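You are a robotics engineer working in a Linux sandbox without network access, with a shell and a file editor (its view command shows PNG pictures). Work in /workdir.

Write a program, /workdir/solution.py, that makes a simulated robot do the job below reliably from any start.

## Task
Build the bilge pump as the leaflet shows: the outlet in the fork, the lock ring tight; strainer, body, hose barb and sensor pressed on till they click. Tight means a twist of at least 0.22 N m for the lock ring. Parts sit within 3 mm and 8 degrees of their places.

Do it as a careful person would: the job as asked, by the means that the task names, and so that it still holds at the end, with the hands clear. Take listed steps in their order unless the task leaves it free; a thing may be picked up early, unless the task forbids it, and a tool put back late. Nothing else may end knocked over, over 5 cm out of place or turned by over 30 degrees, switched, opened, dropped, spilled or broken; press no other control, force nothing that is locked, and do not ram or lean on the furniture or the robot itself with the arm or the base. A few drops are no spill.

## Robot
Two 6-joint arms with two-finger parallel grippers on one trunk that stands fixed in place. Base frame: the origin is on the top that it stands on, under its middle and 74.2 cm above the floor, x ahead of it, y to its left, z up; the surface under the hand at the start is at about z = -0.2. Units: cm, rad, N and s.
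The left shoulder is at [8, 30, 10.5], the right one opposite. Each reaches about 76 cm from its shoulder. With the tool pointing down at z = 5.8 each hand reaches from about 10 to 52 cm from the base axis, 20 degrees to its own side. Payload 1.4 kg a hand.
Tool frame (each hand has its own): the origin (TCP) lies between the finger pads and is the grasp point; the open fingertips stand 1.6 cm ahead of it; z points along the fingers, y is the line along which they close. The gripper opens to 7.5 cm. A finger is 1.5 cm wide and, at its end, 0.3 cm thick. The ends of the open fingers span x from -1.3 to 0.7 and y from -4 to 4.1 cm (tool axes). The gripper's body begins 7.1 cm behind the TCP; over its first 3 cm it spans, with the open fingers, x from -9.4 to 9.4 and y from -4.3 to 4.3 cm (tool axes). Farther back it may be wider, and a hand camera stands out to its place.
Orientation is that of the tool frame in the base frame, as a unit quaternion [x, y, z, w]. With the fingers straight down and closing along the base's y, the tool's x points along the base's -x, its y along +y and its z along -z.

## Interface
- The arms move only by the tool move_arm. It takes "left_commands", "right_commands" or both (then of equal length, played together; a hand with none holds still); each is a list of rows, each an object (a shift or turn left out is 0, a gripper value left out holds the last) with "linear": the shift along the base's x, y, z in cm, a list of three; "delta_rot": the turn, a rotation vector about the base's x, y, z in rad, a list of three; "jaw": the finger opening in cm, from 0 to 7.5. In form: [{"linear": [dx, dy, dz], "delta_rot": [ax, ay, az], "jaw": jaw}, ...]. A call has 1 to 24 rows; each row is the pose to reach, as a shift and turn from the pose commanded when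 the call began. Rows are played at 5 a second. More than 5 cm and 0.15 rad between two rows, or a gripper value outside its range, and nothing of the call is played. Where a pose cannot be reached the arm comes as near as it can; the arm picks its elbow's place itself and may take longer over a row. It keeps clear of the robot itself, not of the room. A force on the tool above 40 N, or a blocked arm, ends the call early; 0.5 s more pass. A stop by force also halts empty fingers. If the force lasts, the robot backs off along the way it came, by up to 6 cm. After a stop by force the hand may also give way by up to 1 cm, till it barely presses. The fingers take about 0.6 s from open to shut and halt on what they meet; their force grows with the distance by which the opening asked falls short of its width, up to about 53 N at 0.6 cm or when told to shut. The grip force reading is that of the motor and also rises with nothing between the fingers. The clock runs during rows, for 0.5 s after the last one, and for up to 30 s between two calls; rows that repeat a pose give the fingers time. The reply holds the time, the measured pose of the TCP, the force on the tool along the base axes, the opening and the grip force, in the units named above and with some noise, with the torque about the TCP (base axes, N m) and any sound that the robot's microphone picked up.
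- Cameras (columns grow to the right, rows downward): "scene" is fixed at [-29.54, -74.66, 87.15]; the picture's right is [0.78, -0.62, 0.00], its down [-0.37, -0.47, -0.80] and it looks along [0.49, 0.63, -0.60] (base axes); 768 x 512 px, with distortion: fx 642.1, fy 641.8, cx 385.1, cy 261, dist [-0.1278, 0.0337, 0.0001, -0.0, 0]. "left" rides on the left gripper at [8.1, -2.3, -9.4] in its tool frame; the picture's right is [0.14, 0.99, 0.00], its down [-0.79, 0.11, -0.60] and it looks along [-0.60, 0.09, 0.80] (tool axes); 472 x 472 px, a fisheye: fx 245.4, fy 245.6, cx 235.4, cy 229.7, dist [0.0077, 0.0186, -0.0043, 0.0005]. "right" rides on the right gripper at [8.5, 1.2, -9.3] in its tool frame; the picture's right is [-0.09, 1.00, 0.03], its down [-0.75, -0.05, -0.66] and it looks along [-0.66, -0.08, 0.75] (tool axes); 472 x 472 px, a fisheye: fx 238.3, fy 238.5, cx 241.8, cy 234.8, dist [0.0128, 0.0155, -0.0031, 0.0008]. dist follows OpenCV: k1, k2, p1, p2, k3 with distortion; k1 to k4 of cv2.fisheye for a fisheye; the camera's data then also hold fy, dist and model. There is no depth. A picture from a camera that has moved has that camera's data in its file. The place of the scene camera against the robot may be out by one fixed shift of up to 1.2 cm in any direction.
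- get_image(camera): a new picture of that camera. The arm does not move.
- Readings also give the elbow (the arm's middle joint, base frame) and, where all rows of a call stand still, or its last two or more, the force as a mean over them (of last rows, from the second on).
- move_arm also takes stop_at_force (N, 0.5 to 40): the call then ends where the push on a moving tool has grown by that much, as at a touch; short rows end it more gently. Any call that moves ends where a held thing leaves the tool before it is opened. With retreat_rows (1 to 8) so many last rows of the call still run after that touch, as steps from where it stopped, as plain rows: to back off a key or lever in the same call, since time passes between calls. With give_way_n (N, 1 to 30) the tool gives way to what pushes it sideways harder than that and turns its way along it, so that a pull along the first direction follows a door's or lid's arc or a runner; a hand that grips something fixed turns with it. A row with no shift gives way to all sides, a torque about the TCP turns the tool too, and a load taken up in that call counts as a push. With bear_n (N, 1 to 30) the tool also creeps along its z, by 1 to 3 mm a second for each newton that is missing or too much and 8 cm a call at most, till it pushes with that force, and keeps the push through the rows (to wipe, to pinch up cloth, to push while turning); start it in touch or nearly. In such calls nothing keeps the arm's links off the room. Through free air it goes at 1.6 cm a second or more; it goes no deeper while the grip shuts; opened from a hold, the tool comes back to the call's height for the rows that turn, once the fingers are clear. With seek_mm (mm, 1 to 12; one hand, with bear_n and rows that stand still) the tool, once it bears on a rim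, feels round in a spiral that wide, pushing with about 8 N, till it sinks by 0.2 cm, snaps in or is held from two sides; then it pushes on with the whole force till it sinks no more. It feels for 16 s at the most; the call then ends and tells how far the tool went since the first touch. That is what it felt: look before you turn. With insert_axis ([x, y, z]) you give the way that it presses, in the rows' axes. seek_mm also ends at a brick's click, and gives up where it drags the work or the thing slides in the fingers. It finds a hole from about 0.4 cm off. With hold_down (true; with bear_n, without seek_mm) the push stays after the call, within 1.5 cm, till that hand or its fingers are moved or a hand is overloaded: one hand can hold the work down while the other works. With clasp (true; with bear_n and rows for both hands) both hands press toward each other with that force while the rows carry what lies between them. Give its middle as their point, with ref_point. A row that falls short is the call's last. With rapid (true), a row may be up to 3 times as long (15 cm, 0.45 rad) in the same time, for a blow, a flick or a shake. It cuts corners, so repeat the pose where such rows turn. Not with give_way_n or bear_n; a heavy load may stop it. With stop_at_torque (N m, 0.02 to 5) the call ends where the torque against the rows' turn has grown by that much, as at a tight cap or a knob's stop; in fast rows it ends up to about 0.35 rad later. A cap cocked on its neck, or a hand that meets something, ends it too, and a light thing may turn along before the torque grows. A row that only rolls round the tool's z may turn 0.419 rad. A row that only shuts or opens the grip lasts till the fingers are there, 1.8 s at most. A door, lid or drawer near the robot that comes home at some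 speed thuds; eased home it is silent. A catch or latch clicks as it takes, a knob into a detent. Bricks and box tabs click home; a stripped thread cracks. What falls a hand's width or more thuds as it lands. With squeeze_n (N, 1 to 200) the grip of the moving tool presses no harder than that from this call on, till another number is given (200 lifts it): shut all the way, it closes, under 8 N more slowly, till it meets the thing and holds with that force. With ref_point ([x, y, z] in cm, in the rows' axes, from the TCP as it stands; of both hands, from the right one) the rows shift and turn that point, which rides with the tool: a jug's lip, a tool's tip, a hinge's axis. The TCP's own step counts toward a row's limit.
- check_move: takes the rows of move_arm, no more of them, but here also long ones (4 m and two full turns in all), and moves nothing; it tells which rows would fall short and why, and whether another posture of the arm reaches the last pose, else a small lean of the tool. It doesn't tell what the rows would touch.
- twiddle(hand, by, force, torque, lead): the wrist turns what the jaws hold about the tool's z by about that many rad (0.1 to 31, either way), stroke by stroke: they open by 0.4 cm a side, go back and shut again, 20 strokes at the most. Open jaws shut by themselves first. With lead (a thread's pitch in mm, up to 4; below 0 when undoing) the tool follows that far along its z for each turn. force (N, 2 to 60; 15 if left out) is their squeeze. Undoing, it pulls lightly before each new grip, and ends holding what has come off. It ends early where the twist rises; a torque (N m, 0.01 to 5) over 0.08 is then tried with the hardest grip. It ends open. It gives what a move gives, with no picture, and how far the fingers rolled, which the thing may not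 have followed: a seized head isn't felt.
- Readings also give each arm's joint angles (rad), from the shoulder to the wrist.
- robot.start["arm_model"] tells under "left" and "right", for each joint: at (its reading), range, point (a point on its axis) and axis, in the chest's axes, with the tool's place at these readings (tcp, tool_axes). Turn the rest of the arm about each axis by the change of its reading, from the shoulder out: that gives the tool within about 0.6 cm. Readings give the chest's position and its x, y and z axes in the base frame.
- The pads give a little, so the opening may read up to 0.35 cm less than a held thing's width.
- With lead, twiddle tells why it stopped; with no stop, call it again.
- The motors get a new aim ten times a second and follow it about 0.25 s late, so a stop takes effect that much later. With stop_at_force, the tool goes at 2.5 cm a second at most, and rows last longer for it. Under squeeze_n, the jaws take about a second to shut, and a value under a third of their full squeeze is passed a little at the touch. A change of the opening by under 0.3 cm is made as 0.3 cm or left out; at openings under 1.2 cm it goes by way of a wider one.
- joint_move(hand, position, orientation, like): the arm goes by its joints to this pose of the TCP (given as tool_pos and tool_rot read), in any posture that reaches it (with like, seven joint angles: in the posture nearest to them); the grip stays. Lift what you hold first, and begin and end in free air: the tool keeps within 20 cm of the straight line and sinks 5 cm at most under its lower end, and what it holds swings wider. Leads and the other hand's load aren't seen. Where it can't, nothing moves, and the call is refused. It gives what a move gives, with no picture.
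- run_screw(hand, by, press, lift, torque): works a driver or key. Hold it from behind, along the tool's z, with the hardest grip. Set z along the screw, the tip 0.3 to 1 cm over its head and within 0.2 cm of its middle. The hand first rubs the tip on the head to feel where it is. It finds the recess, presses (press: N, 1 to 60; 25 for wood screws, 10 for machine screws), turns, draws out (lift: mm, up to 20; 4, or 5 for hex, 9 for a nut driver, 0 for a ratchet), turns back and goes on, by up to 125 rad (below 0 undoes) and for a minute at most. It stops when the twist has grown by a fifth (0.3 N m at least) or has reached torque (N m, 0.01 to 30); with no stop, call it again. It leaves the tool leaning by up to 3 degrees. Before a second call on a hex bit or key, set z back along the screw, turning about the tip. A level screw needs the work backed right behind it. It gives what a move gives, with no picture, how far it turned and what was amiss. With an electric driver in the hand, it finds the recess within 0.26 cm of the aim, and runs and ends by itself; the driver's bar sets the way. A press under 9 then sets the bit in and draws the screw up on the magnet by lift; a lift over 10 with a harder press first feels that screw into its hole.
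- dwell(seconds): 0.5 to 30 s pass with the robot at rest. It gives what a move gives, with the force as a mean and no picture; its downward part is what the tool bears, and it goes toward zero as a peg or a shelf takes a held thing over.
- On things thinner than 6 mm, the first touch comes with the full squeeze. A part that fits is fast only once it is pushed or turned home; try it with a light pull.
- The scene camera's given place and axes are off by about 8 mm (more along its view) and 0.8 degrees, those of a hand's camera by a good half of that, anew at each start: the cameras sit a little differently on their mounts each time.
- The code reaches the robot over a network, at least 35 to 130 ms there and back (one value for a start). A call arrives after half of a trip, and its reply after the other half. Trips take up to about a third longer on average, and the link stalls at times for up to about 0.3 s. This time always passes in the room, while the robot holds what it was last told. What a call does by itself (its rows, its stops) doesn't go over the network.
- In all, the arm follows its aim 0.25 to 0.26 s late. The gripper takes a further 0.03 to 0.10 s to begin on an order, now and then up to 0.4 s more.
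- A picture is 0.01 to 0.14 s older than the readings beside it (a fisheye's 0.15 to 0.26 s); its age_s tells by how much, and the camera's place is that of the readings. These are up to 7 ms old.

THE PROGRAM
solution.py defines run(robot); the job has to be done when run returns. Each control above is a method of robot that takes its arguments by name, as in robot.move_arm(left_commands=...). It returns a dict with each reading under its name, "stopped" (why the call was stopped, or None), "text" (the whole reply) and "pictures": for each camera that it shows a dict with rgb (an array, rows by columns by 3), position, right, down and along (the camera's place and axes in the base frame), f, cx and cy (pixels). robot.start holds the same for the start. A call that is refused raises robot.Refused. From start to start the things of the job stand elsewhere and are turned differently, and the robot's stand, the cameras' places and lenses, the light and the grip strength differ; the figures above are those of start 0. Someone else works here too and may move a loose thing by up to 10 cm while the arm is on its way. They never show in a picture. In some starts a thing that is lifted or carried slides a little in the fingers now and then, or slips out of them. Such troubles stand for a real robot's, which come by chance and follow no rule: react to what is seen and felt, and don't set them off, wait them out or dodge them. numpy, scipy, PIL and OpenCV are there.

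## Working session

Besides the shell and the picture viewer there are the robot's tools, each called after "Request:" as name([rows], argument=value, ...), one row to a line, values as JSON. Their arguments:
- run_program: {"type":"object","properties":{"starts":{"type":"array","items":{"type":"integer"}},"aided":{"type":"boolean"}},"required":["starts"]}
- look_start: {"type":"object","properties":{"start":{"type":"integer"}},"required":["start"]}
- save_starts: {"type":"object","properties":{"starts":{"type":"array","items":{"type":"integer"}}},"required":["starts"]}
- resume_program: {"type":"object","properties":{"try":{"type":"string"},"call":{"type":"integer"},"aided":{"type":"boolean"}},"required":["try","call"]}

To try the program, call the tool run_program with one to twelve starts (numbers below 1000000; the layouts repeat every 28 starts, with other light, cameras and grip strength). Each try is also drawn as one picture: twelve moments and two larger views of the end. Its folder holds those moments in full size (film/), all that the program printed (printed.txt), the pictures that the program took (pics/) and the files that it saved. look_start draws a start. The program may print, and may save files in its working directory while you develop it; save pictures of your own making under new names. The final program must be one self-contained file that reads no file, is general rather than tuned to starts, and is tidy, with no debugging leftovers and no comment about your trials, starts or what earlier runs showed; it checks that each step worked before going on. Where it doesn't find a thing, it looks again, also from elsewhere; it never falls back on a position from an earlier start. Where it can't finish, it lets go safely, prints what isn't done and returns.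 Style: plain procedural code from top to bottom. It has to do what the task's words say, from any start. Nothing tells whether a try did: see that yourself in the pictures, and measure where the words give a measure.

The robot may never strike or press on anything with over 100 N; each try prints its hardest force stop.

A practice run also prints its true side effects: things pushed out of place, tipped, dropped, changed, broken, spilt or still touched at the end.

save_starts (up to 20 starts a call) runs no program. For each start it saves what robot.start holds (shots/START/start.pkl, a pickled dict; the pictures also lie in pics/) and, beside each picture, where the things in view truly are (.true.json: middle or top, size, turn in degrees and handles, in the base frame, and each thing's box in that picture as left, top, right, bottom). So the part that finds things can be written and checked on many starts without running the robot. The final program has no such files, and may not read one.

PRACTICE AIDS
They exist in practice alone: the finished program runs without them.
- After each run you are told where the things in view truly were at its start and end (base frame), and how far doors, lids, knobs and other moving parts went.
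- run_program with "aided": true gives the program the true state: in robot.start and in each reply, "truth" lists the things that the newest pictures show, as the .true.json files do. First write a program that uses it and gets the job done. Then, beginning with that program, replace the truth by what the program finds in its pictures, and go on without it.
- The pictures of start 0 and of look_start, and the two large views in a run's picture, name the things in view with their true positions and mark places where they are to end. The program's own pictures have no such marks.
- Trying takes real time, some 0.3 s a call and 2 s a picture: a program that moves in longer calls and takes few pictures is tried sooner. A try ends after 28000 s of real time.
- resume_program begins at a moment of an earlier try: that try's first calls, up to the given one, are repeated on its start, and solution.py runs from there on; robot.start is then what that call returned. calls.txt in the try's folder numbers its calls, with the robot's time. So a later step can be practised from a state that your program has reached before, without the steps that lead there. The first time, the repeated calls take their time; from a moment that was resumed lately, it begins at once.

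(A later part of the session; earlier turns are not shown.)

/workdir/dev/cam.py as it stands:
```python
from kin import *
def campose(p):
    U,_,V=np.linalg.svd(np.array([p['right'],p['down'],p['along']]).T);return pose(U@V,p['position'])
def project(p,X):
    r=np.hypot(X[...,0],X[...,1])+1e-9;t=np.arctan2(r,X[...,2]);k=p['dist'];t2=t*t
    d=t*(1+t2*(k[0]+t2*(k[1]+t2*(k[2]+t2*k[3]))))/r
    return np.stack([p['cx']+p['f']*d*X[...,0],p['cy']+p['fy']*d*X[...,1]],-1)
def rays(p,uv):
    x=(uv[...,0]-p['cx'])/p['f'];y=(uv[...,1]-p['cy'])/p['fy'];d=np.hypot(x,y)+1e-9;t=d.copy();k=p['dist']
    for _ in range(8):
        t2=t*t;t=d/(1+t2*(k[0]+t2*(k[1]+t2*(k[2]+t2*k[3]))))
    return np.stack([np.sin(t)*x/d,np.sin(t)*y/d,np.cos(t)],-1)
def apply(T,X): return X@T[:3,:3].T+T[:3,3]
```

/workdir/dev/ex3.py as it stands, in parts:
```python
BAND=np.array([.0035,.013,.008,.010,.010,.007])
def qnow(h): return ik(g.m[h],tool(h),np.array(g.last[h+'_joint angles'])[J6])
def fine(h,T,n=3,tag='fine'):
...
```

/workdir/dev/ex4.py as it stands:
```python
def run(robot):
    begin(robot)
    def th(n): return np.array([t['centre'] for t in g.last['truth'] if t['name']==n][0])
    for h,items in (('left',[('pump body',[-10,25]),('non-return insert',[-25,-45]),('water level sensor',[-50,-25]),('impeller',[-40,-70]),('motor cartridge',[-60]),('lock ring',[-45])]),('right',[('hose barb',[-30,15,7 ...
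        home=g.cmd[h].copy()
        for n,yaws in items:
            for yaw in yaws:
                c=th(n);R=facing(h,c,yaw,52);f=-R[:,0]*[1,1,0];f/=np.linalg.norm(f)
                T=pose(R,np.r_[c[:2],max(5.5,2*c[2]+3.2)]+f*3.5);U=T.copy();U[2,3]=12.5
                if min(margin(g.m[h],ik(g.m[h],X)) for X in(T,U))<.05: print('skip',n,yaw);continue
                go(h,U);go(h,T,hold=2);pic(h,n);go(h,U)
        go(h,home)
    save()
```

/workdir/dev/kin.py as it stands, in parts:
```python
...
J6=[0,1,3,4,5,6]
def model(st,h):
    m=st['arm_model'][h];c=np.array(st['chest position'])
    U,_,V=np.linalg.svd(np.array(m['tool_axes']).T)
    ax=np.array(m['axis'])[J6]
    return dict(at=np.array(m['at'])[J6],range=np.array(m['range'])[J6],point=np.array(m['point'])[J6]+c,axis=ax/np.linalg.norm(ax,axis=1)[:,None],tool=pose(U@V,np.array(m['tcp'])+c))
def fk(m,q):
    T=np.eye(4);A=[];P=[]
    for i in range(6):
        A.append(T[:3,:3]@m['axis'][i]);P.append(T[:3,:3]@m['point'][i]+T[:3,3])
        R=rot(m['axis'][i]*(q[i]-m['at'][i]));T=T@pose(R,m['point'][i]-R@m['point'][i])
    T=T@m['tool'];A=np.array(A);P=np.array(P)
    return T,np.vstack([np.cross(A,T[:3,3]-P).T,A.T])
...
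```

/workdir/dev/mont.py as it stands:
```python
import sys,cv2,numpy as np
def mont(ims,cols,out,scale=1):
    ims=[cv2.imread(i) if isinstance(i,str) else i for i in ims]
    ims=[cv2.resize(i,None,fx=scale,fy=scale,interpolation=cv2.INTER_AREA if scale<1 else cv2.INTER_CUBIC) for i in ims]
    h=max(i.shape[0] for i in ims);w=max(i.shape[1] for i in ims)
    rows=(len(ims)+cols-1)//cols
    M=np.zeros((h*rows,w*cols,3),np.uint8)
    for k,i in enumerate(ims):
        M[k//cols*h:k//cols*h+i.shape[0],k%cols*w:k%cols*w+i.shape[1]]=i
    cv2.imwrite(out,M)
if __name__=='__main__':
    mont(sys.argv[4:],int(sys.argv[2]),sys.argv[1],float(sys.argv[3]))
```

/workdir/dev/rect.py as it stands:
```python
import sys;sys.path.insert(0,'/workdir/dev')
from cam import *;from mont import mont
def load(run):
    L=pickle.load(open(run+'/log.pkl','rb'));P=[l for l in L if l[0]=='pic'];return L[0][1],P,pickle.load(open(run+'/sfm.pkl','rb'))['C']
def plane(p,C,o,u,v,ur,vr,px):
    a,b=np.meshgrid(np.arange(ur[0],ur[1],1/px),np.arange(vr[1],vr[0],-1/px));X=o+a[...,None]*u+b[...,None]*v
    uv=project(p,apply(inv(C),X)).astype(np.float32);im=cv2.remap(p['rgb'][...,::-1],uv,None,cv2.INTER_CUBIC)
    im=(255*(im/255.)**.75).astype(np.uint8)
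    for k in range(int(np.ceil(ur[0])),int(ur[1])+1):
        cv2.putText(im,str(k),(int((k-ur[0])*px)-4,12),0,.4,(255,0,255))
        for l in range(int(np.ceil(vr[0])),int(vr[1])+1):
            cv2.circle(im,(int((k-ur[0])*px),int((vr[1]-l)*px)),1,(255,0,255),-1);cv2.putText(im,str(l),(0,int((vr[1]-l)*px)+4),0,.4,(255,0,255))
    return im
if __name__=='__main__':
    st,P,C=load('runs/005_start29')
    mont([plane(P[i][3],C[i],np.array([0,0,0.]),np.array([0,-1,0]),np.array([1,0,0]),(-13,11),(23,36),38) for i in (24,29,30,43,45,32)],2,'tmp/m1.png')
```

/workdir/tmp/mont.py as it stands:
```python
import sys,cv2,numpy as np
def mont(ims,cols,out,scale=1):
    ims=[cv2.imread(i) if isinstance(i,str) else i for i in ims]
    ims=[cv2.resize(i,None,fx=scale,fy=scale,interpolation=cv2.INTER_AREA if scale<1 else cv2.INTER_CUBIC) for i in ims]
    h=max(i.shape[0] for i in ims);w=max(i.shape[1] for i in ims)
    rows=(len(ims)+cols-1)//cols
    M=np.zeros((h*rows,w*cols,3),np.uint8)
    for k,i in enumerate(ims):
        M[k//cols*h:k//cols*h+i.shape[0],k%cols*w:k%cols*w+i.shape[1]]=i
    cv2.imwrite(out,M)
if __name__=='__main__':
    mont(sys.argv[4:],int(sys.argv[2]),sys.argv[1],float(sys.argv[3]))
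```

View /workdir/tmp/m1.png

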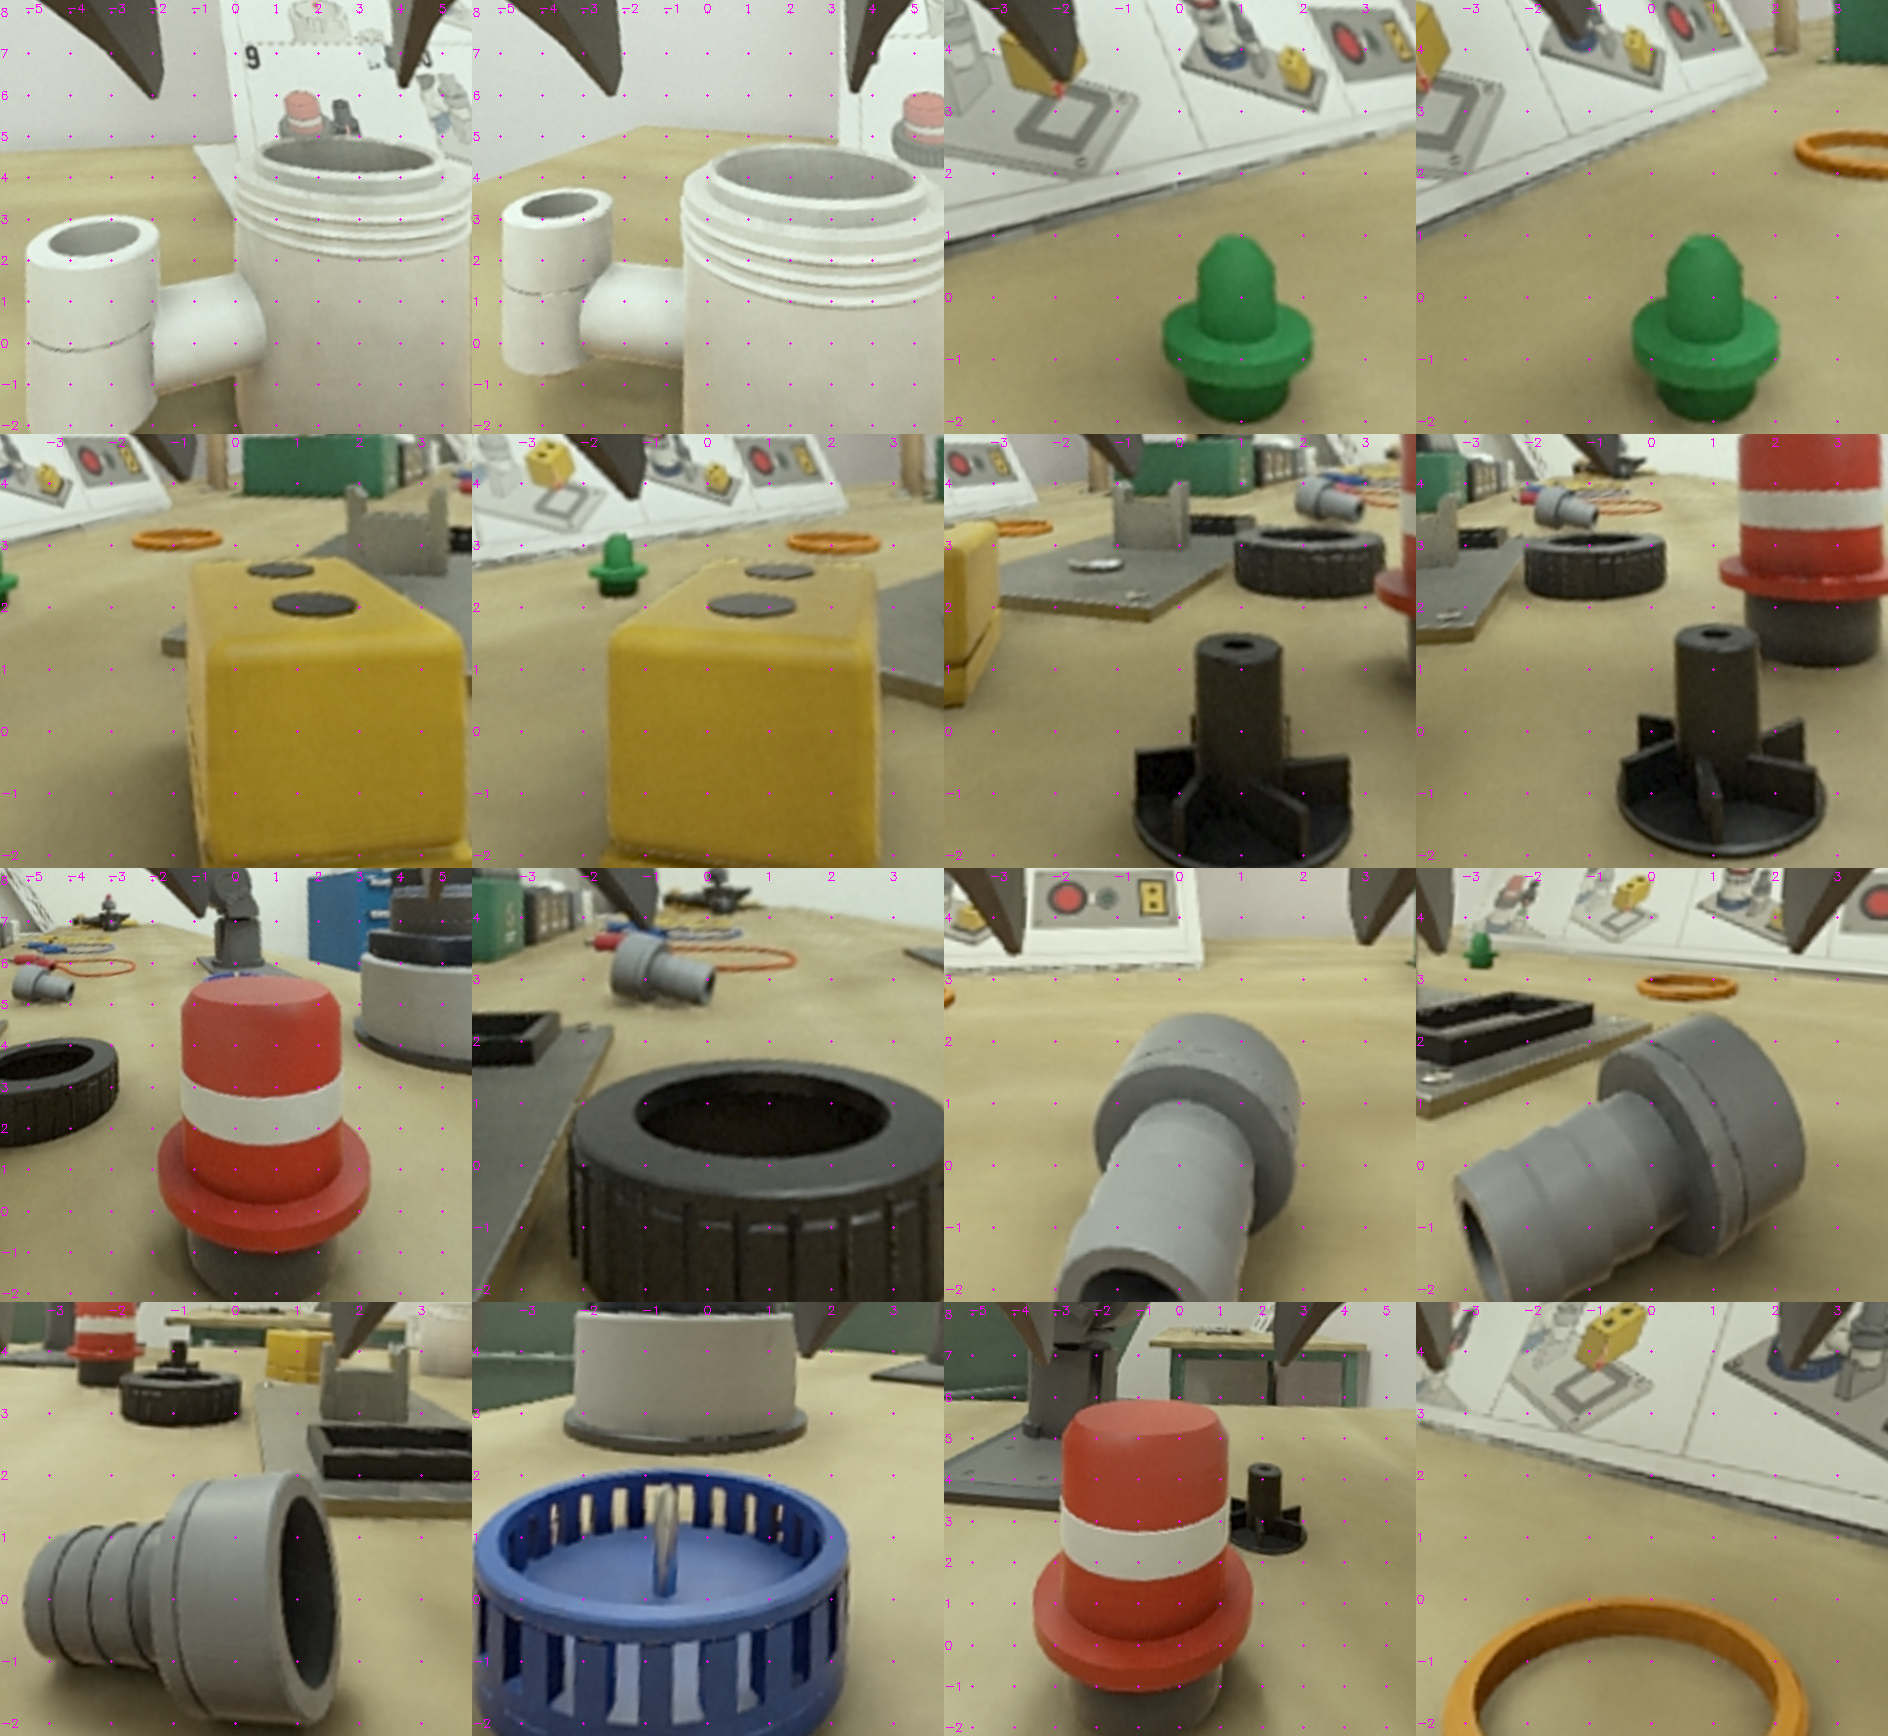

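```bash
cd /workdir; mkdir -p src
cat > src/10_geometry.py <<'E'
# ---------------------------------------------------------------- poses

def rot(vector):
    return cv2.Rodrigues(np.asarray(vector, float))[0]


def pose(R=np.eye(3), p=(0, 0, 0)):
    T = np.eye(4)
    T[:3, :3], T[:3, 3] = R, p
    return T


def shift(x=0.0, y=0.0, z=0.0):
    return pose(p=(x, y, z))


def upright(p, yaw=0.0):
    return pose(rot([0, 0, yaw]), p)


def inv(T):
    return pose(T[:3, :3].T, -T[:3, :3].T @ T[:3, 3])


def apply(T, points):
    return points @ T[:3, :3].T + T[:3, 3]


def twist(x):
    """The pose of a shift x[:3] and a rotation vector x[3:]."""
    return pose(rot(x[3:]), x[:3])


def untwist(T):
    return np.r_[T[:3, 3], Rotation.from_matrix(T[:3, :3]).as_rotvec()]


def adjoint(T):
    """Carries a small twist from the frame T into the frame that T is given in."""
    R = T[:3, :3]
    return np.block([[R, np.cross(T[:3, 3], R.T).T], [np.zeros((3, 3)), R]])


def spread(*sigmas):
    """The covariance of a twist with these six standard deviations."""
    return np.diag(np.square(sigmas))


def unit(v):
    return v / (np.linalg.norm(v, axis=-1, keepdims=True) + 1e-12)


def wrap(angle):
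    return (angle + np.pi) % (2 * np.pi) - np.pi


def heading(v):
    return np.arctan2(v[1], v[0])


E
cat > src/20_solids.py <<'E'
# ---------------------------------------------------------------- solids
# A shape is a list of solids: bodies of revolution and convex hulls, with painted faces.

NONE, BLACK, WHITE, GREY, STEEL, BLUE, RED, GREEN, YELLOW, ORANGE = range(10)


def lathe(paint, profile, frame=np.eye(4)):
    """A body of revolution. The profile (radius, height[, paint]) runs anticlockwise."""
    a = np.array([p[:2] for p in profile], float)
    paints = np.array([p[2] if len(p) > 2 else paint for p in profile])
    middle = np.array([0, 0, (a[:, 1].min() + a[:, 1].max()) / 2])
    return dict(frame=frame, profile=a, paints=paints, middle=middle,
                radius=np.hypot(a[:, 0], a[:, 1] - middle[2]).max())


def hull(paint, points):
    points = np.array(points, float)
    faces = ConvexHull(points)
    edges = [sorted(set(faces.simplices[i]) & set(faces.simplices[j]))
             for i, others in enumerate(faces.neighbors) for j in others
             if i < j and faces.equations[i, :3] @ faces.equations[j, :3] < 0.97]
    middle = points.mean(0)
    return dict(frame=np.eye(4), planes=np.unique(faces.equations.round(7), axis=0), paint=paint,
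                edges=points[sorted(edges)], middle=middle,
                radius=np.linalg.norm(points - middle, axis=1).max())


def block(paint, xs, ys, zs):
    return hull(paint, list(itertools.product(xs, ys, zs)))


def placed(shape, T):
    return [dict(solid, frame=T @ solid["frame"]) for solid in shape]


def hit_lathe(solid, eye, rays):
    r0, z0 = solid["profile"].T
    dr, dz = (np.roll(solid["profile"], -1, 0) - solid["profile"]).T
    flat = np.abs(dz) < 1e-3
    slope = dr / np.where(flat, 1, dz)
    across, toward = (rays[:, :2] ** 2).sum(1)[:, None], (rays[:, :2] @ eye[:2])[:, None]
    up = rays[:, 2:] + 1e-12
    r_eye = r0 + slope * (eye[2] - z0)
    a, b, c = across - (slope * up) ** 2 + 1e-12, toward - r_eye * slope * up, eye[:2] @ eye[:2] - r_eye ** 2
    root = b * b - a * c
    t = np.where(flat, (z0 - eye[2]) / up, (-b - np.sign(dz) * np.sqrt(np.abs(root))) / a)
    r = np.sqrt(np.abs(across * t * t + 2 * toward * t + eye[:2] @ eye[:2]))
    along = np.where(flat, (r - r0) / (dr + 1e-12), (eye[2] + t * up - z0) / (dz + 1e-12))
    t = np.where((flat | (root > 0)) & (along >= 0) & (along <= 1) & (t > 0), t, np.inf)
    return t.min(1), solid["paints"][t.argmin(1)]


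def hit_hull(solid, eye, rays):
    facing = rays @ solid["planes"][:, :3].T + 1e-12
    t = -(solid["planes"][:, :3] @ eye + solid["planes"][:, 3]) / facing
    enter, leave = np.where(facing < 0, t, 0).max(1), np.where(facing > 0, t, np.inf).min(1)
    return np.where(enter < leave, enter, np.inf), np.full(len(rays), solid["paint"])


def cast(shape, eye, rays):
    """Distance to and paint of the first surface on each unit ray from the eye."""
    depth, paint = np.full(len(rays), np.inf), np.full(len(rays), NONE)
    for solid in shape:
        e, d = apply(inv(solid["frame"]), eye), rays @ solid["frame"][:3, :3]
        to = solid["middle"] - e
        near = np.flatnonzero(to @ to - (d @ to) ** 2 < solid["radius"] ** 2)
        if len(near):
            t, p = (hit_lathe if "profile" in solid else hit_hull)(solid, e, d[near])
            first = t < depth[near]
            depth[near[first]], paint[near[first]] = t[first], p[first]
    return depth, paint


def outline(solid, eye, step):
    """Points and tangents along the creases and the silhouette of a solid."""
    points, tangents, lines = [], [], list(solid.get("edges", []))
    if "profile" in solid:
        e = apply(inv(solid["frame"]), eye)
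        start, end = solid["profile"], np.roll(solid["profile"], -1, 0)
        way = unit(end - start)
        crease = ((way * np.roll(way, 1, 0)).sum(1) < 0.6) | (solid["paints"] != np.roll(solid["paints"], 1))
        for i, ((r, z), (r1, z1)) in enumerate(zip(start, end)):
            if r > 0:
                angle = np.linspace(0, 2 * np.pi, max(8, int(2 * np.pi * r / step)), endpoint=False)
                c, s = np.cos(angle), np.sin(angle)
                front = [w[1] * (e[0] * c + e[1] * s - r) - w[0] * (e[2] - z) > 0 for w in way[[i - 1, i]]]
                keep = crease[i] | (front[0] != front[1])
                points.append(np.c_[r * c, r * s, z + 0 * c][keep])
                tangents.append(np.c_[-s, c, 0 * c][keep])
            cosine = (r + way[i, 0] / (way[i, 1] + 1e-12) * (e[2] - z)) / (np.hypot(e[0], e[1]) + 1e-9)
            if r + r1 > 0 and abs(cosine) < 1:
                for angle in heading(e) + np.arccos(cosine) * np.array([-1, 1]):
                    c, s = np.cos(angle), np.sin(angle)
                    lines.append(np.array([[r * c, r * s, z], [r1 * c, r1 * s, z1]]))
    for a, b in lines:
        count = int(np.linalg.norm(np.cross(b - a, unit(a - apply(inv(solid["frame"]), eye)))) / step + 0.5)
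        points.append(a + (np.arange(count)[:, None] + 0.5) / max(count, 1) * (b - a))
        tangents.append(np.tile(unit(b - a), (count, 1)))
    return apply(solid["frame"], np.vstack(points)), np.vstack(tangents) @ solid["frame"][:3, :3].T


E
cat > src/00_head.py <<'E'
import itertools
import time
from types import SimpleNamespace

import cv2
import numpy as np
from scipy.spatial import ConvexHull
from scipy.spatial.transform import Rotation

E
cat > dev/geo.py <<'E'
import sys,pickle,json,os;sys.path.insert(0,'/workdir/dev')
from cam import campose,project,rays
from kin import model,fk,J6
from mont import mont
for f in('00_head','10_geometry','20_solids'):exec(open(f'/workdir/src/{f}.py').read())
D=dict(i_sr=.78,i_f0=.8,i_f1=1.1,i_fr=1.15,i_nr=.6,i_nz=2.0,i_tr=.25,i_h=2.4,
 m_r=1.7,m_d=.15,m_hr=.65,m_h=2.6,m_b=.25,
 c_sr=1.7,c_f0=1.8,c_f1=2.2,c_fr=2.6,c_r=1.85,c_w0=3.4,c_w1=4.4,c_h=6.4,c_c=.2,c_cz=.3,
 l_r=2.96,l_h=2.0,l_i=1.98,l_j=2.65,l_t=1.7,
 s_r=3.,s_h=2.,s_i=2.7,s_f=.5,s_p=.17,s_ph=2.6,
 b_r=2.6,b_s=5.6,b_l=2.15,b_h=6.,b_i=1.85,b_x=5.6,b_or=1.2,b_o0=2.,b_o1=5.,b_oi=.85,b_pr=.9,b_pz=3.,
 o_i=2.2,o_r=2.62,o_h=.6,o_c=.15,
 h_r=1.6,h_c=1.7,h_i=1.27,h_b=1.08,h_t=.95,h_h=4.4,h_j=.7,
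 w_x=1.6,w_y=2.6,w_h=3.6,w_c=.15,w_d=.55,w_dy=1.2,
 p_x0=-4.6,p_x1=15.2,p_y=4.5,p_h=.4,p_br=1.12,p_bh=.3,p_f0=4.9,p_f1=6.3,p_fy=1.75,p_fi=1.35,p_fs=2.4,p_fh=3.6,p_c0=10.3,p_c1=14.5,p_cy=3.1,p_cw=.42,p_ch=.9,p_sx=.7,p_sy=3.8,p_sr=.35)
if os.path.exists('/workdir/dev/dims.json'):D.update(json.load(open('/workdir/dev/dims.json')))
def shapes(D,only=None):
    d=SimpleNamespace(**D);S={}
    S['non-return insert']=lambda:[lathe(GREEN,[(0,0),(d.i_sr,0),(d.i_sr,d.i_f0),(d.i_fr,d.i_f0),(d.i_fr,d.i_f1),(d.i_nr,d.i_f1),(d.i_nr,d.i_nz),(d.i_tr,d.i_h),(0,d.i_h)])]
    S['impeller']=lambda:[lathe(BLACK,[(d.m_b,0),(d.m_r,0),(d.m_r,d.m_d),(d.m_hr,d.m_d),(d.m_hr,d.m_h),(d.m_b,d.m_h)])]
    S['motor cartridge']=lambda:[lathe(RED,[(0,0,BLACK),(d.c_sr,0,BLACK),(d.c_sr,d.c_f0),(d.c_fr,d.c_f0),(d.c_fr,d.c_f1),(d.c_r,d.c_f1),(d.c_r,d.c_w0,WHITE),(d.c_r,d.c_w1),(d.c_r,d.c_h-d.c_cz),(d.c_r-d.c_c,d.c_h),(0,d.c_h)])]
    S['lock ring']=lambda:[lathe(BLACK,[(d.l_j,0),(d.l_r,0),(d.l_r,d.l_h),(d.l_i,d.l_h),(d.l_i,d.l_t),(d.l_j,d.l_t)])]
    S['strainer base']=lambda:[lathe(BLUE,[(0,0),(d.s_r,0),(d.s_r,d.s_h),(d.s_i,d.s_h),(d.s_i,d.s_f),(d.s_p,d.s_f,STEEL),(d.s_p,d.s_ph,STEEL),(0,d.s_ph)])]
    S['pump body']=lambda:[lathe(WHITE,[(d.b_i,0),(d.b_r,0),(d.b_r,d.b_s),(d.b_l,d.b_s),(d.b_l,d.b_h),(d.b_i,d.b_h)]),lathe(WHITE,[(0,d.b_o0),(d.b_or,d.b_o0),(d.b_or,d.b_o1),(d.b_oi,d.b_o1),(d.b_oi,3.4),(0,3.4)],shift(d.b_x)),lathe(WHITE,[(0,2.2),(d.b_pr,2.2),(d.b_pr,4.72),(0,4.72)],pose(rot([0,np.pi/2,0]),(0,0,d.b_pz)))]
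    S['seal ring']=lambda:[lathe(ORANGE,[(d.o_i,0),(d.o_r-d.o_c,0),(d.o_r,.2),(d.o_r,d.o_h-.2),(d.o_r-d.o_c,d.o_h),(d.o_i,d.o_h)])]
    S['hose barb']=lambda:[lathe(GREY,[(d.h_i,0),(d.h_r,0),(d.h_r,d.h_c),(d.h_b,d.h_c),(d.h_b,3.7),(d.h_t,d.h_h),(d.h_j,d.h_h),(d.h_j,1.3),(d.h_i,1.3)])]
    S['water level sensor']=lambda:[hull(YELLOW,[(a*x,b*y,z) for a in(-1,1) for b in(-1,1) for x,y,z in((d.w_x,d.w_y-d.w_c,0),(d.w_x-d.w_c,d.w_y,0),(d.w_x,d.w_y-d.w_c,d.w_h-d.w_c),(d.w_x-d.w_c,d.w_y,d.w_h-d.w_c),(d.w_x-d.w_c,d.w_y-d.w_c,d.w_h))])]+[lathe(BLACK,[(0,d.w_h-.2),(d.w_d,d.w_h+.01),(0,d.w_h+.01)],shift(0,a*d.w_dy)) for a in(-1,1)]
    S['plate']=lambda:[block(STEEL,(d.p_x0,d.p_x1),(-d.p_y,d.p_y),(0,d.p_h))]+placed([lathe(STEEL,[(0,0),(d.p_br,0),(d.p_br,d.p_bh),(0,d.p_bh)]),block(STEEL,(d.p_f0,d.p_f1),(-d.p_fi,d.p_fi),(0,d.p_fs))]+[block(STEEL,(d.p_f0,d.p_f1),(a*d.p_fi,a*d.p_fy),(0,d.p_fh)) for a in(-1,1)]+[block(BLACK,(d.p_c0,d.p_c1),(a*d.p_cy,a*(d.p_cy-d.p_cw)),(0,d.p_ch)) for a in(-1,1)]+[block(BLACK,x,(-d.p_cy,d.p_cy),(0,d.p_ch)) for x in((d.p_c0,d.p_c0+d.p_cw),(d.p_c1-d.p_cw,d.p_c1))],shift(z=d.p_h))
    return {k:v() for k,v in S.items() if only in(None,k)}
KEY=dict(i='non-return insert',m='impeller',c='motor cartridge',l='lock ring',s='strainer base',b='pump body',o='seal ring',h='hose barb',w='water level sensor',p='plate')
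def allpts(shape,eye,step):
    o=[outline(s,eye,step) for s in shape];return np.vstack([a for a,b in o]),np.vstack([b for a,b in o])
def edgelets(shape,eye,step,others=()):
    P,t=allpts(shape,eye,step);v=P-eye;dist=np.linalg.norm(v,axis=1);u=v/dist[:,None];m=unit(np.cross(u,t))
    (d0,p0),(d1,p1)=[cast(shape,eye,u+s*m*2e-4) for s in(-1,1)]
    ok=(np.minimum(d0,d1)>dist-.3)&(np.minimum(d0,d1)<dist+.3)&(cast(shape,eye,u)[0]>dist-.02)
    kind=np.where(p0!=p1,2,np.where(np.abs(np.minimum(d0,99)-np.minimum(d1,99))>.3,1,0))
    for s in(-1,1): ok&=cast(others,eye,unit(u+s*m*.012))[0]>dist
    return np.flatnonzero(ok),P,u,m,dist,kind,np.c_[p0,p1]
def feat(p):
    lab=cv2.cvtColor(p['rgb'].astype(np.float32)/255,cv2.COLOR_RGB2Lab);return lab*np.float32([1,1.3,1.3])
def profile(p,F,T,u,m,R,h=.5):
    d=np.arange(-R-1,R+1.01,h);t=np.cross(m,u);acc=0
    for k in(-1.5,0,1.5):
        X=(u+t*k/230)[:,None]+m[:,None]*d[:,None]/230;acc=acc+cv2.remap(F,project(p,X@T[:3,:3].T).astype(np.float32),None,cv2.INTER_CUBIC)/3
    g=np.linalg.norm(acc[:,4:]+acc[:,3:-1]-acc[:,1:-3]-acc[:,:-4],axis=2)/3;return d[2:-2],g
def peaks(d,g,sig):
    pk=(g[:,1:-1]>=g[:,:-2])&(g[:,1:-1]>g[:,2:]);s=pk*g[:,1:-1]**2/(g[:,1:-1]**2+16)*g[:,1:-1]**.5*np.exp(-.5*(d[1:-1]/sig)**2);k=s.argmax(1)+1;i=np.arange(len(g))
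    a,b,c=g[i,k-1],g[i,k],g[i,k+1];off=d[k]+(d[1]-d[0])*np.clip(.5*(a-c)/(a-2*b+c-1e-9),-1,1)
    return off,(s.max(1)>0)*b**2/(b**2+9)*np.exp(-.5*(off/sig)**2)
def truepose(t,s):
    a=np.radians(t['yaw']);c=np.array(t['centre'],float)
    T=upright(np.r_[c[:2],t['foot_top_z'][0]],a)
    if t['name']=='pump body':T=T@shift(-2.1*s)
    if t['name']=='hose barb':T=upright(c,a)@pose(rot([0,np.radians(t['tilt']),0]))@shift(z=-2.2*s)
    return T
def draw(p,T,P,im,z=2,col=(255,0,255)):
    for x,y in (project(p,apply(T,P))+.5)*z-.5:cv2.circle(im,(int(x*8),int(y*8)),7,col,-1,cv2.LINE_AA,3)
E
cat > dev/g1.py <<'E'
from geo import *
from rect import load
st,P,C=load('runs/005_start29');S=shapes(D)
th=pickle.load(open('shots/1/th.pkl','rb'));W={n:truepose(th[n],1.009) for n in S if n in th};W['plate']=upright((29.9,5.6,-.5),np.radians(-84))
ims=[]
for i in(0,4,5,16,24,30,34,36,45):
    p=P[i][3];im=cv2.resize(p['rgb'][...,::-1],None,fx=2,fy=2,interpolation=cv2.INTER_CUBIC)
    for c,col in((C[i],(255,0,255)),(campose(p),(255,255,0))):
      for n in S:
        T=inv(c)@W[n];ok,X,*r=edgelets(S[n],inv(T)[:3,3],.4);draw(p,T,X[ok][r[3][ok]==2],im,col=col)
    ims.append(im[::-1,::-1][250:])
mont(ims,3,'tmp/m1.png',.66)
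E
python3 dev/g1.py
```

```text
(no output)
```

View /workdir/tmp/m1.png

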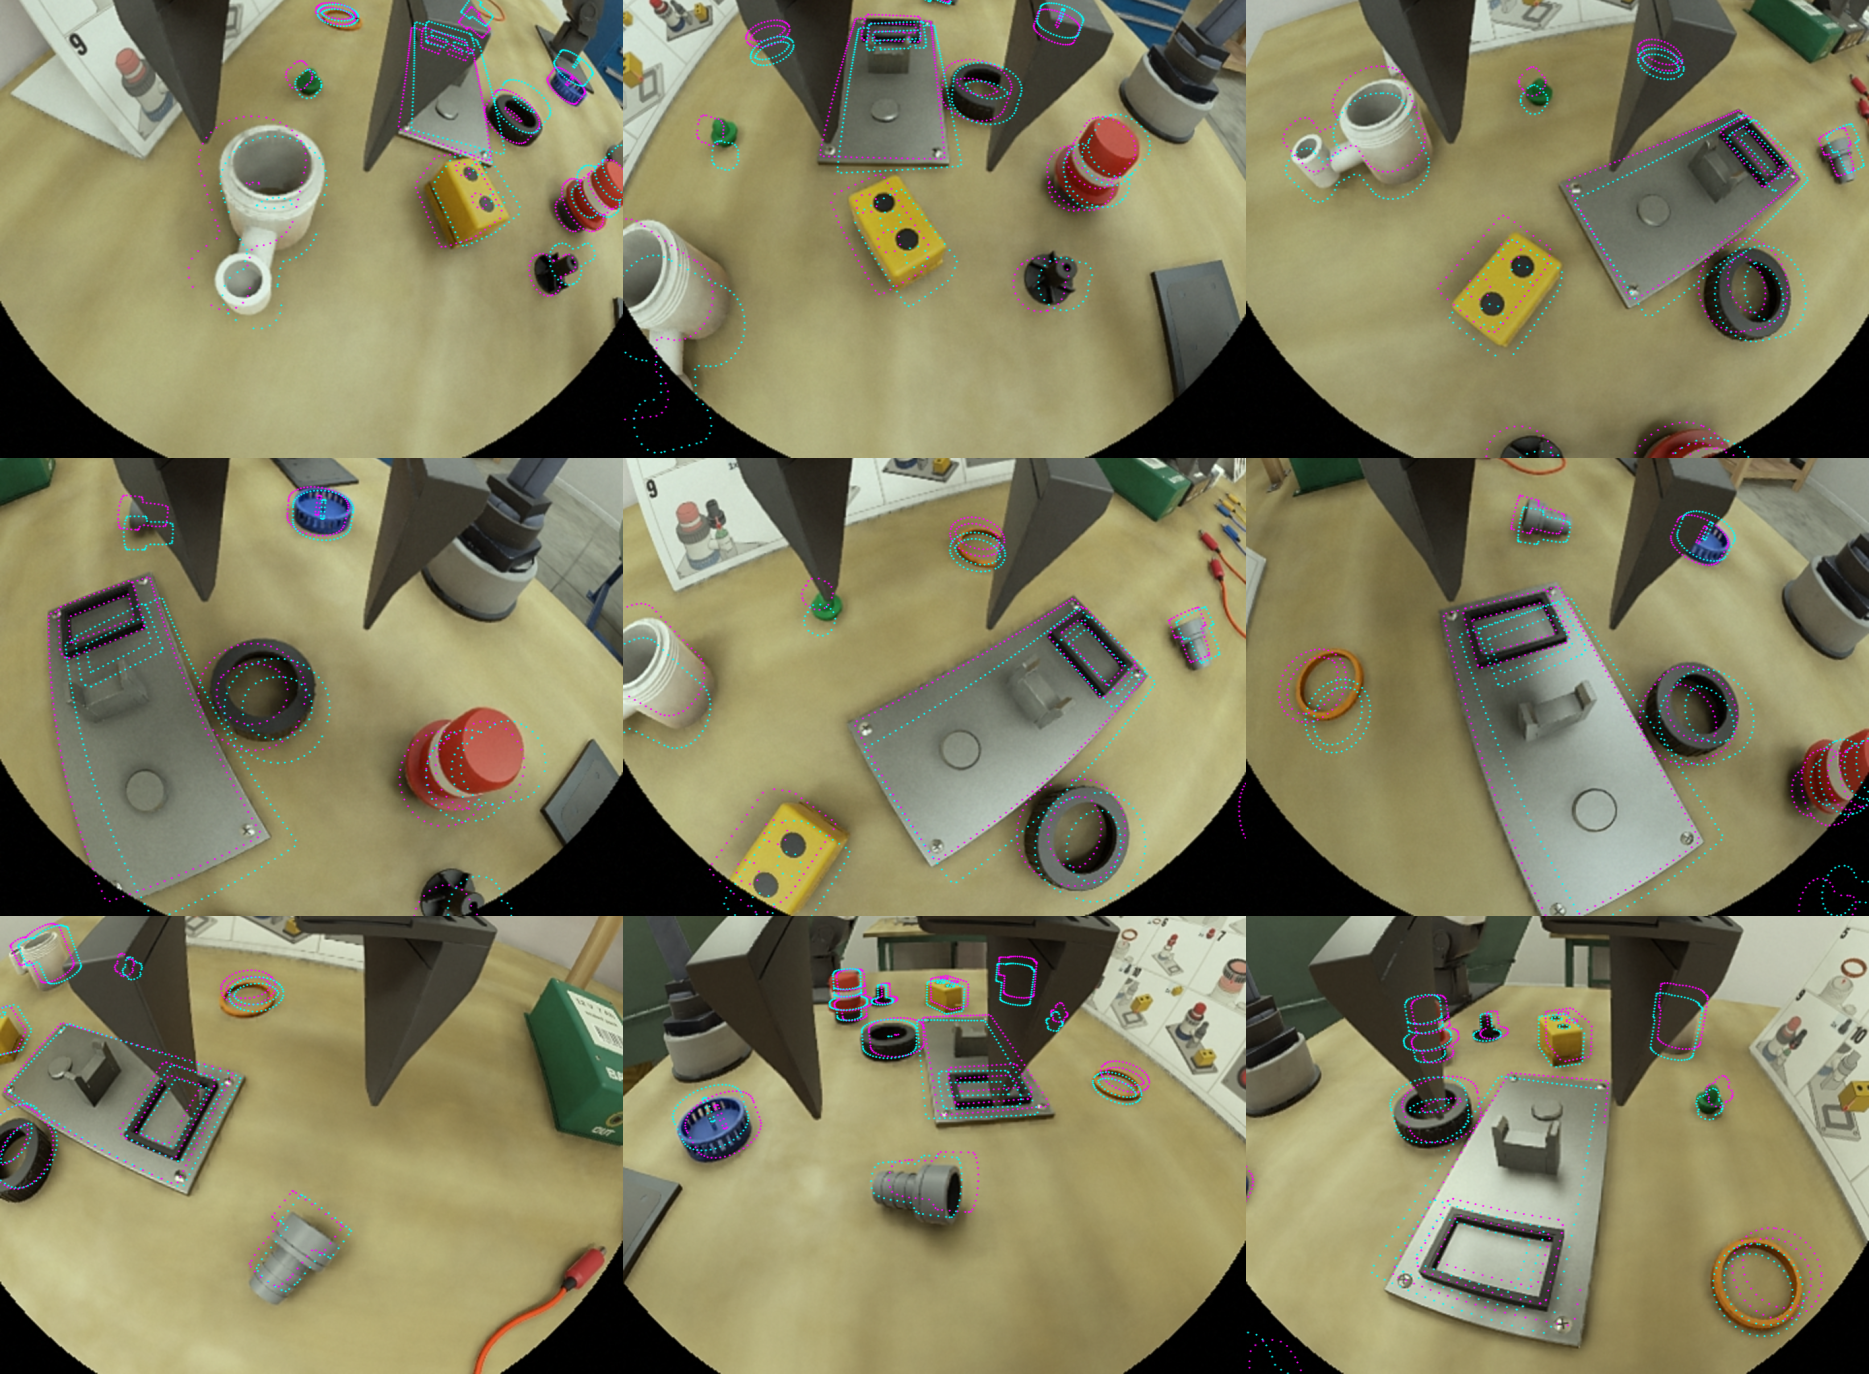

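```bash
cd /workdir; cat > dev/g2.py <<'E'
from geo import *
from rect import load
from scipy.optimize import least_squares
np.set_printoptions(suppress=True,linewidth=200)
s=1.009;S=shapes(D)
th=pickle.load(open('shots/1/th.pkl','rb'));W={n:truepose(th[n],s) for n in S if n in th}
st,P,C=load('runs/005_start29')
masks={}
for h in('left','right'):
    A=np.array([p[3]['rgb'].max(2) for p in P if p[1]==h]);m=(np.percentile(A,60,axis=0)>105).astype(np.uint8)
    m=cv2.morphologyEx(m,cv2.MORPH_OPEN,np.ones((9,9)));masks[h]=cv2.erode(m,np.ones((9,9)))
def free(p,h,T,X):
    uv=project(p,apply(T,X)).round().astype(int);ok=(uv>3).all(1)&(uv<468).all(1);uv=uv.clip(0,471);return ok&(masks[h][uv[:,1],uv[:,0]]>0)
F=[feat(p[3]) for p in P]
def search(idx,C,n,Wn,G):
    sc=np.zeros(len(G))
    for i in idx:
        p=P[i][3];T=inv(C[i])@Wn;ok,X,u,m,dist,kind,_=edgelets(S[n],inv(T)[:3,3],.6);ok=ok[(kind[ok]==2)&free(p,P[i][1],T,X[ok])]
        if len(ok)<10 or dist.mean()>30:continue
        B=cv2.GaussianBlur(F[i],None,1.2);gm=np.minimum(np.sqrt((cv2.Sobel(B,-1,1,0)**2+cv2.Sobel(B,-1,0,1)**2).sum(2)),40)
        sc+=cv2.remap(gm,project(p,apply(inv(C[i]),apply(Wn,X[ok])[None]+G[:,None])).astype(np.float32),None,cv2.INTER_LINEAR).sum(1)
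    return G[sc.argmax()]
G=np.array(list(itertools.product(np.arange(-1.6,1.61,.2),repeat=3)))
A=np.array([W[n][:3,3] for n in W]);B=A+np.array([search(range(48),C,n,W[n],G) for n in W]);print(B-A)
x=least_squares(lambda x:(apply(twist(x[:6]),B*(1+x[6]))-A).ravel(),np.zeros(7),loss='cauchy',f_scale=.1).x;print(x)
C=[twist(x[:6])@pose(c[:3,:3],c[:3,3]*(1+x[6])) for c in C]
W['plate']=upright((29.9,5.6,-.5),np.radians(-84)+x[5]);d=search(range(23,33),C,'plate',W['plate'],G);print(d);W['plate'][:2,3]+=d[:2]
pickle.dump((W,C,masks),open('dev/g2.pkl','wb'))
# kinematic errors
for h in('left','right'):
    idx=[i for i in range(48) if P[i][1]==h];m=model(st,h);TJ={i:fk(m,np.array(P[i][4][h+'_joint angles'])[J6]) for i in idx}
    def res(y):
        o=[]
        for i in idx:
            T,J=TJ[i];d=J@y[:6];R=rot(d[3:]);o.append(untwist(inv(pose(R,T[:3,3]+d[:3]-R@T[:3,3])@campose(P[i][3])@twist(y[6:]))@C[i])/[.1,.1,.1,.003,.003,.003])
        return np.ravel(o)
    r=least_squares(res,np.zeros(12));print(h,r.x.round(3),r.fun.reshape(-1,6).std(0))
    print(np.array([untwist(inv(TJ[i][0])@C[i]@inv(campose(P[i][3]))@TJ[i][0]) for i in idx[:12]]).round(3))
E
time python3 dev/g2.py
```

```text
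[[-0.8 -0.4 -0.6]
 [-0.8 -0.4 -0.4]
 [-0.8 -0.4 -0.4]
 [-0.8 -0.4 -0.4]
 [-1.  -0.2 -0.4]
 [-1.  -0.4 -0.6]
 [-1.  -0.4 -0.6]
 [-0.8 -0.4 -0.6]
 [-0.8 -0.4 -0.4]]
[ 0.7978695   0.34694463  0.3005908  -0.00233858 -0.00736792  0.00131079  0.0012991 ]
[0.6 0.6 0.6]
left [-0.035  0.014  0.002  0.023 -0.045  0.352  4.387  1.203  0.035  0.025 -0.233  0.258] [2.01376419 1.65017355 1.38470605 0.88557891 1.37892722 1.17347415]
[[ 0.828 -0.131  0.092  0.066 -0.029 -0.045]
 [ 0.215  0.289 -0.112  0.061  0.029 -0.035]
 [ 0.695  0.203  0.114  0.052  0.042 -0.033]
 [ 0.107  0.333  0.016 -0.016  0.065 -0.027]
 [ 0.943 -0.252  0.082  0.061 -0.022 -0.042]
 [ 0.477  0.384 -0.125  0.054  0.027 -0.034]
 [ 0.896  0.281 -0.103  0.048  0.035 -0.033]
 [ 0.253  0.533  0.01  -0.014  0.061 -0.027]
 [ 1.011 -0.425  0.069  0.061 -0.017 -0.042]
 [ 0.711  0.324 -0.207  0.055  0.031 -0.035]
 [ 0.941  0.186 -0.175  0.048  0.036 -0.036]
 [ 0.426  0.675 -0.152 -0.017  0.06  -0.029]]
right [-0.004  0.013 -0.004  0.014  0.025  1.365 -8.399  9.876  8.577 -0.057  0.91  -1.006] [1.97708289 2.22314896 1.24569755 1.59121797 1.33575256 1.40127629]
[[-0.914 -0.308 -0.491  0.011  0.018  0.014]
 [-0.82  -0.627 -0.491 -0.009  0.027  0.016]
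 [-0.493 -0.554 -0.182 -0.01   0.032  0.007]
 [-0.344 -0.228 -0.495 -0.035  0.01   0.022]
 [-0.971 -0.498 -0.39   0.018  0.016  0.02 ]
 [-0.37  -0.856 -0.457 -0.007  0.04   0.02 ]
 [-0.007 -0.861 -0.32  -0.005  0.041  0.004]
 [ 0.018 -0.875 -0.315 -0.004  0.041  0.005]
 [-0.369 -0.461 -0.165 -0.012  0.035  0.004]
 [-0.337 -0.333 -0.339 -0.038  0.01   0.021]
 [-1.284 -0.531 -0.293  0.018  0.014  0.015]
 [-0.197 -0.911 -0.201 -0.005  0.039  0.008]]
real	0m5.683s
user	0m5.276s
sys	0m0.702s
```

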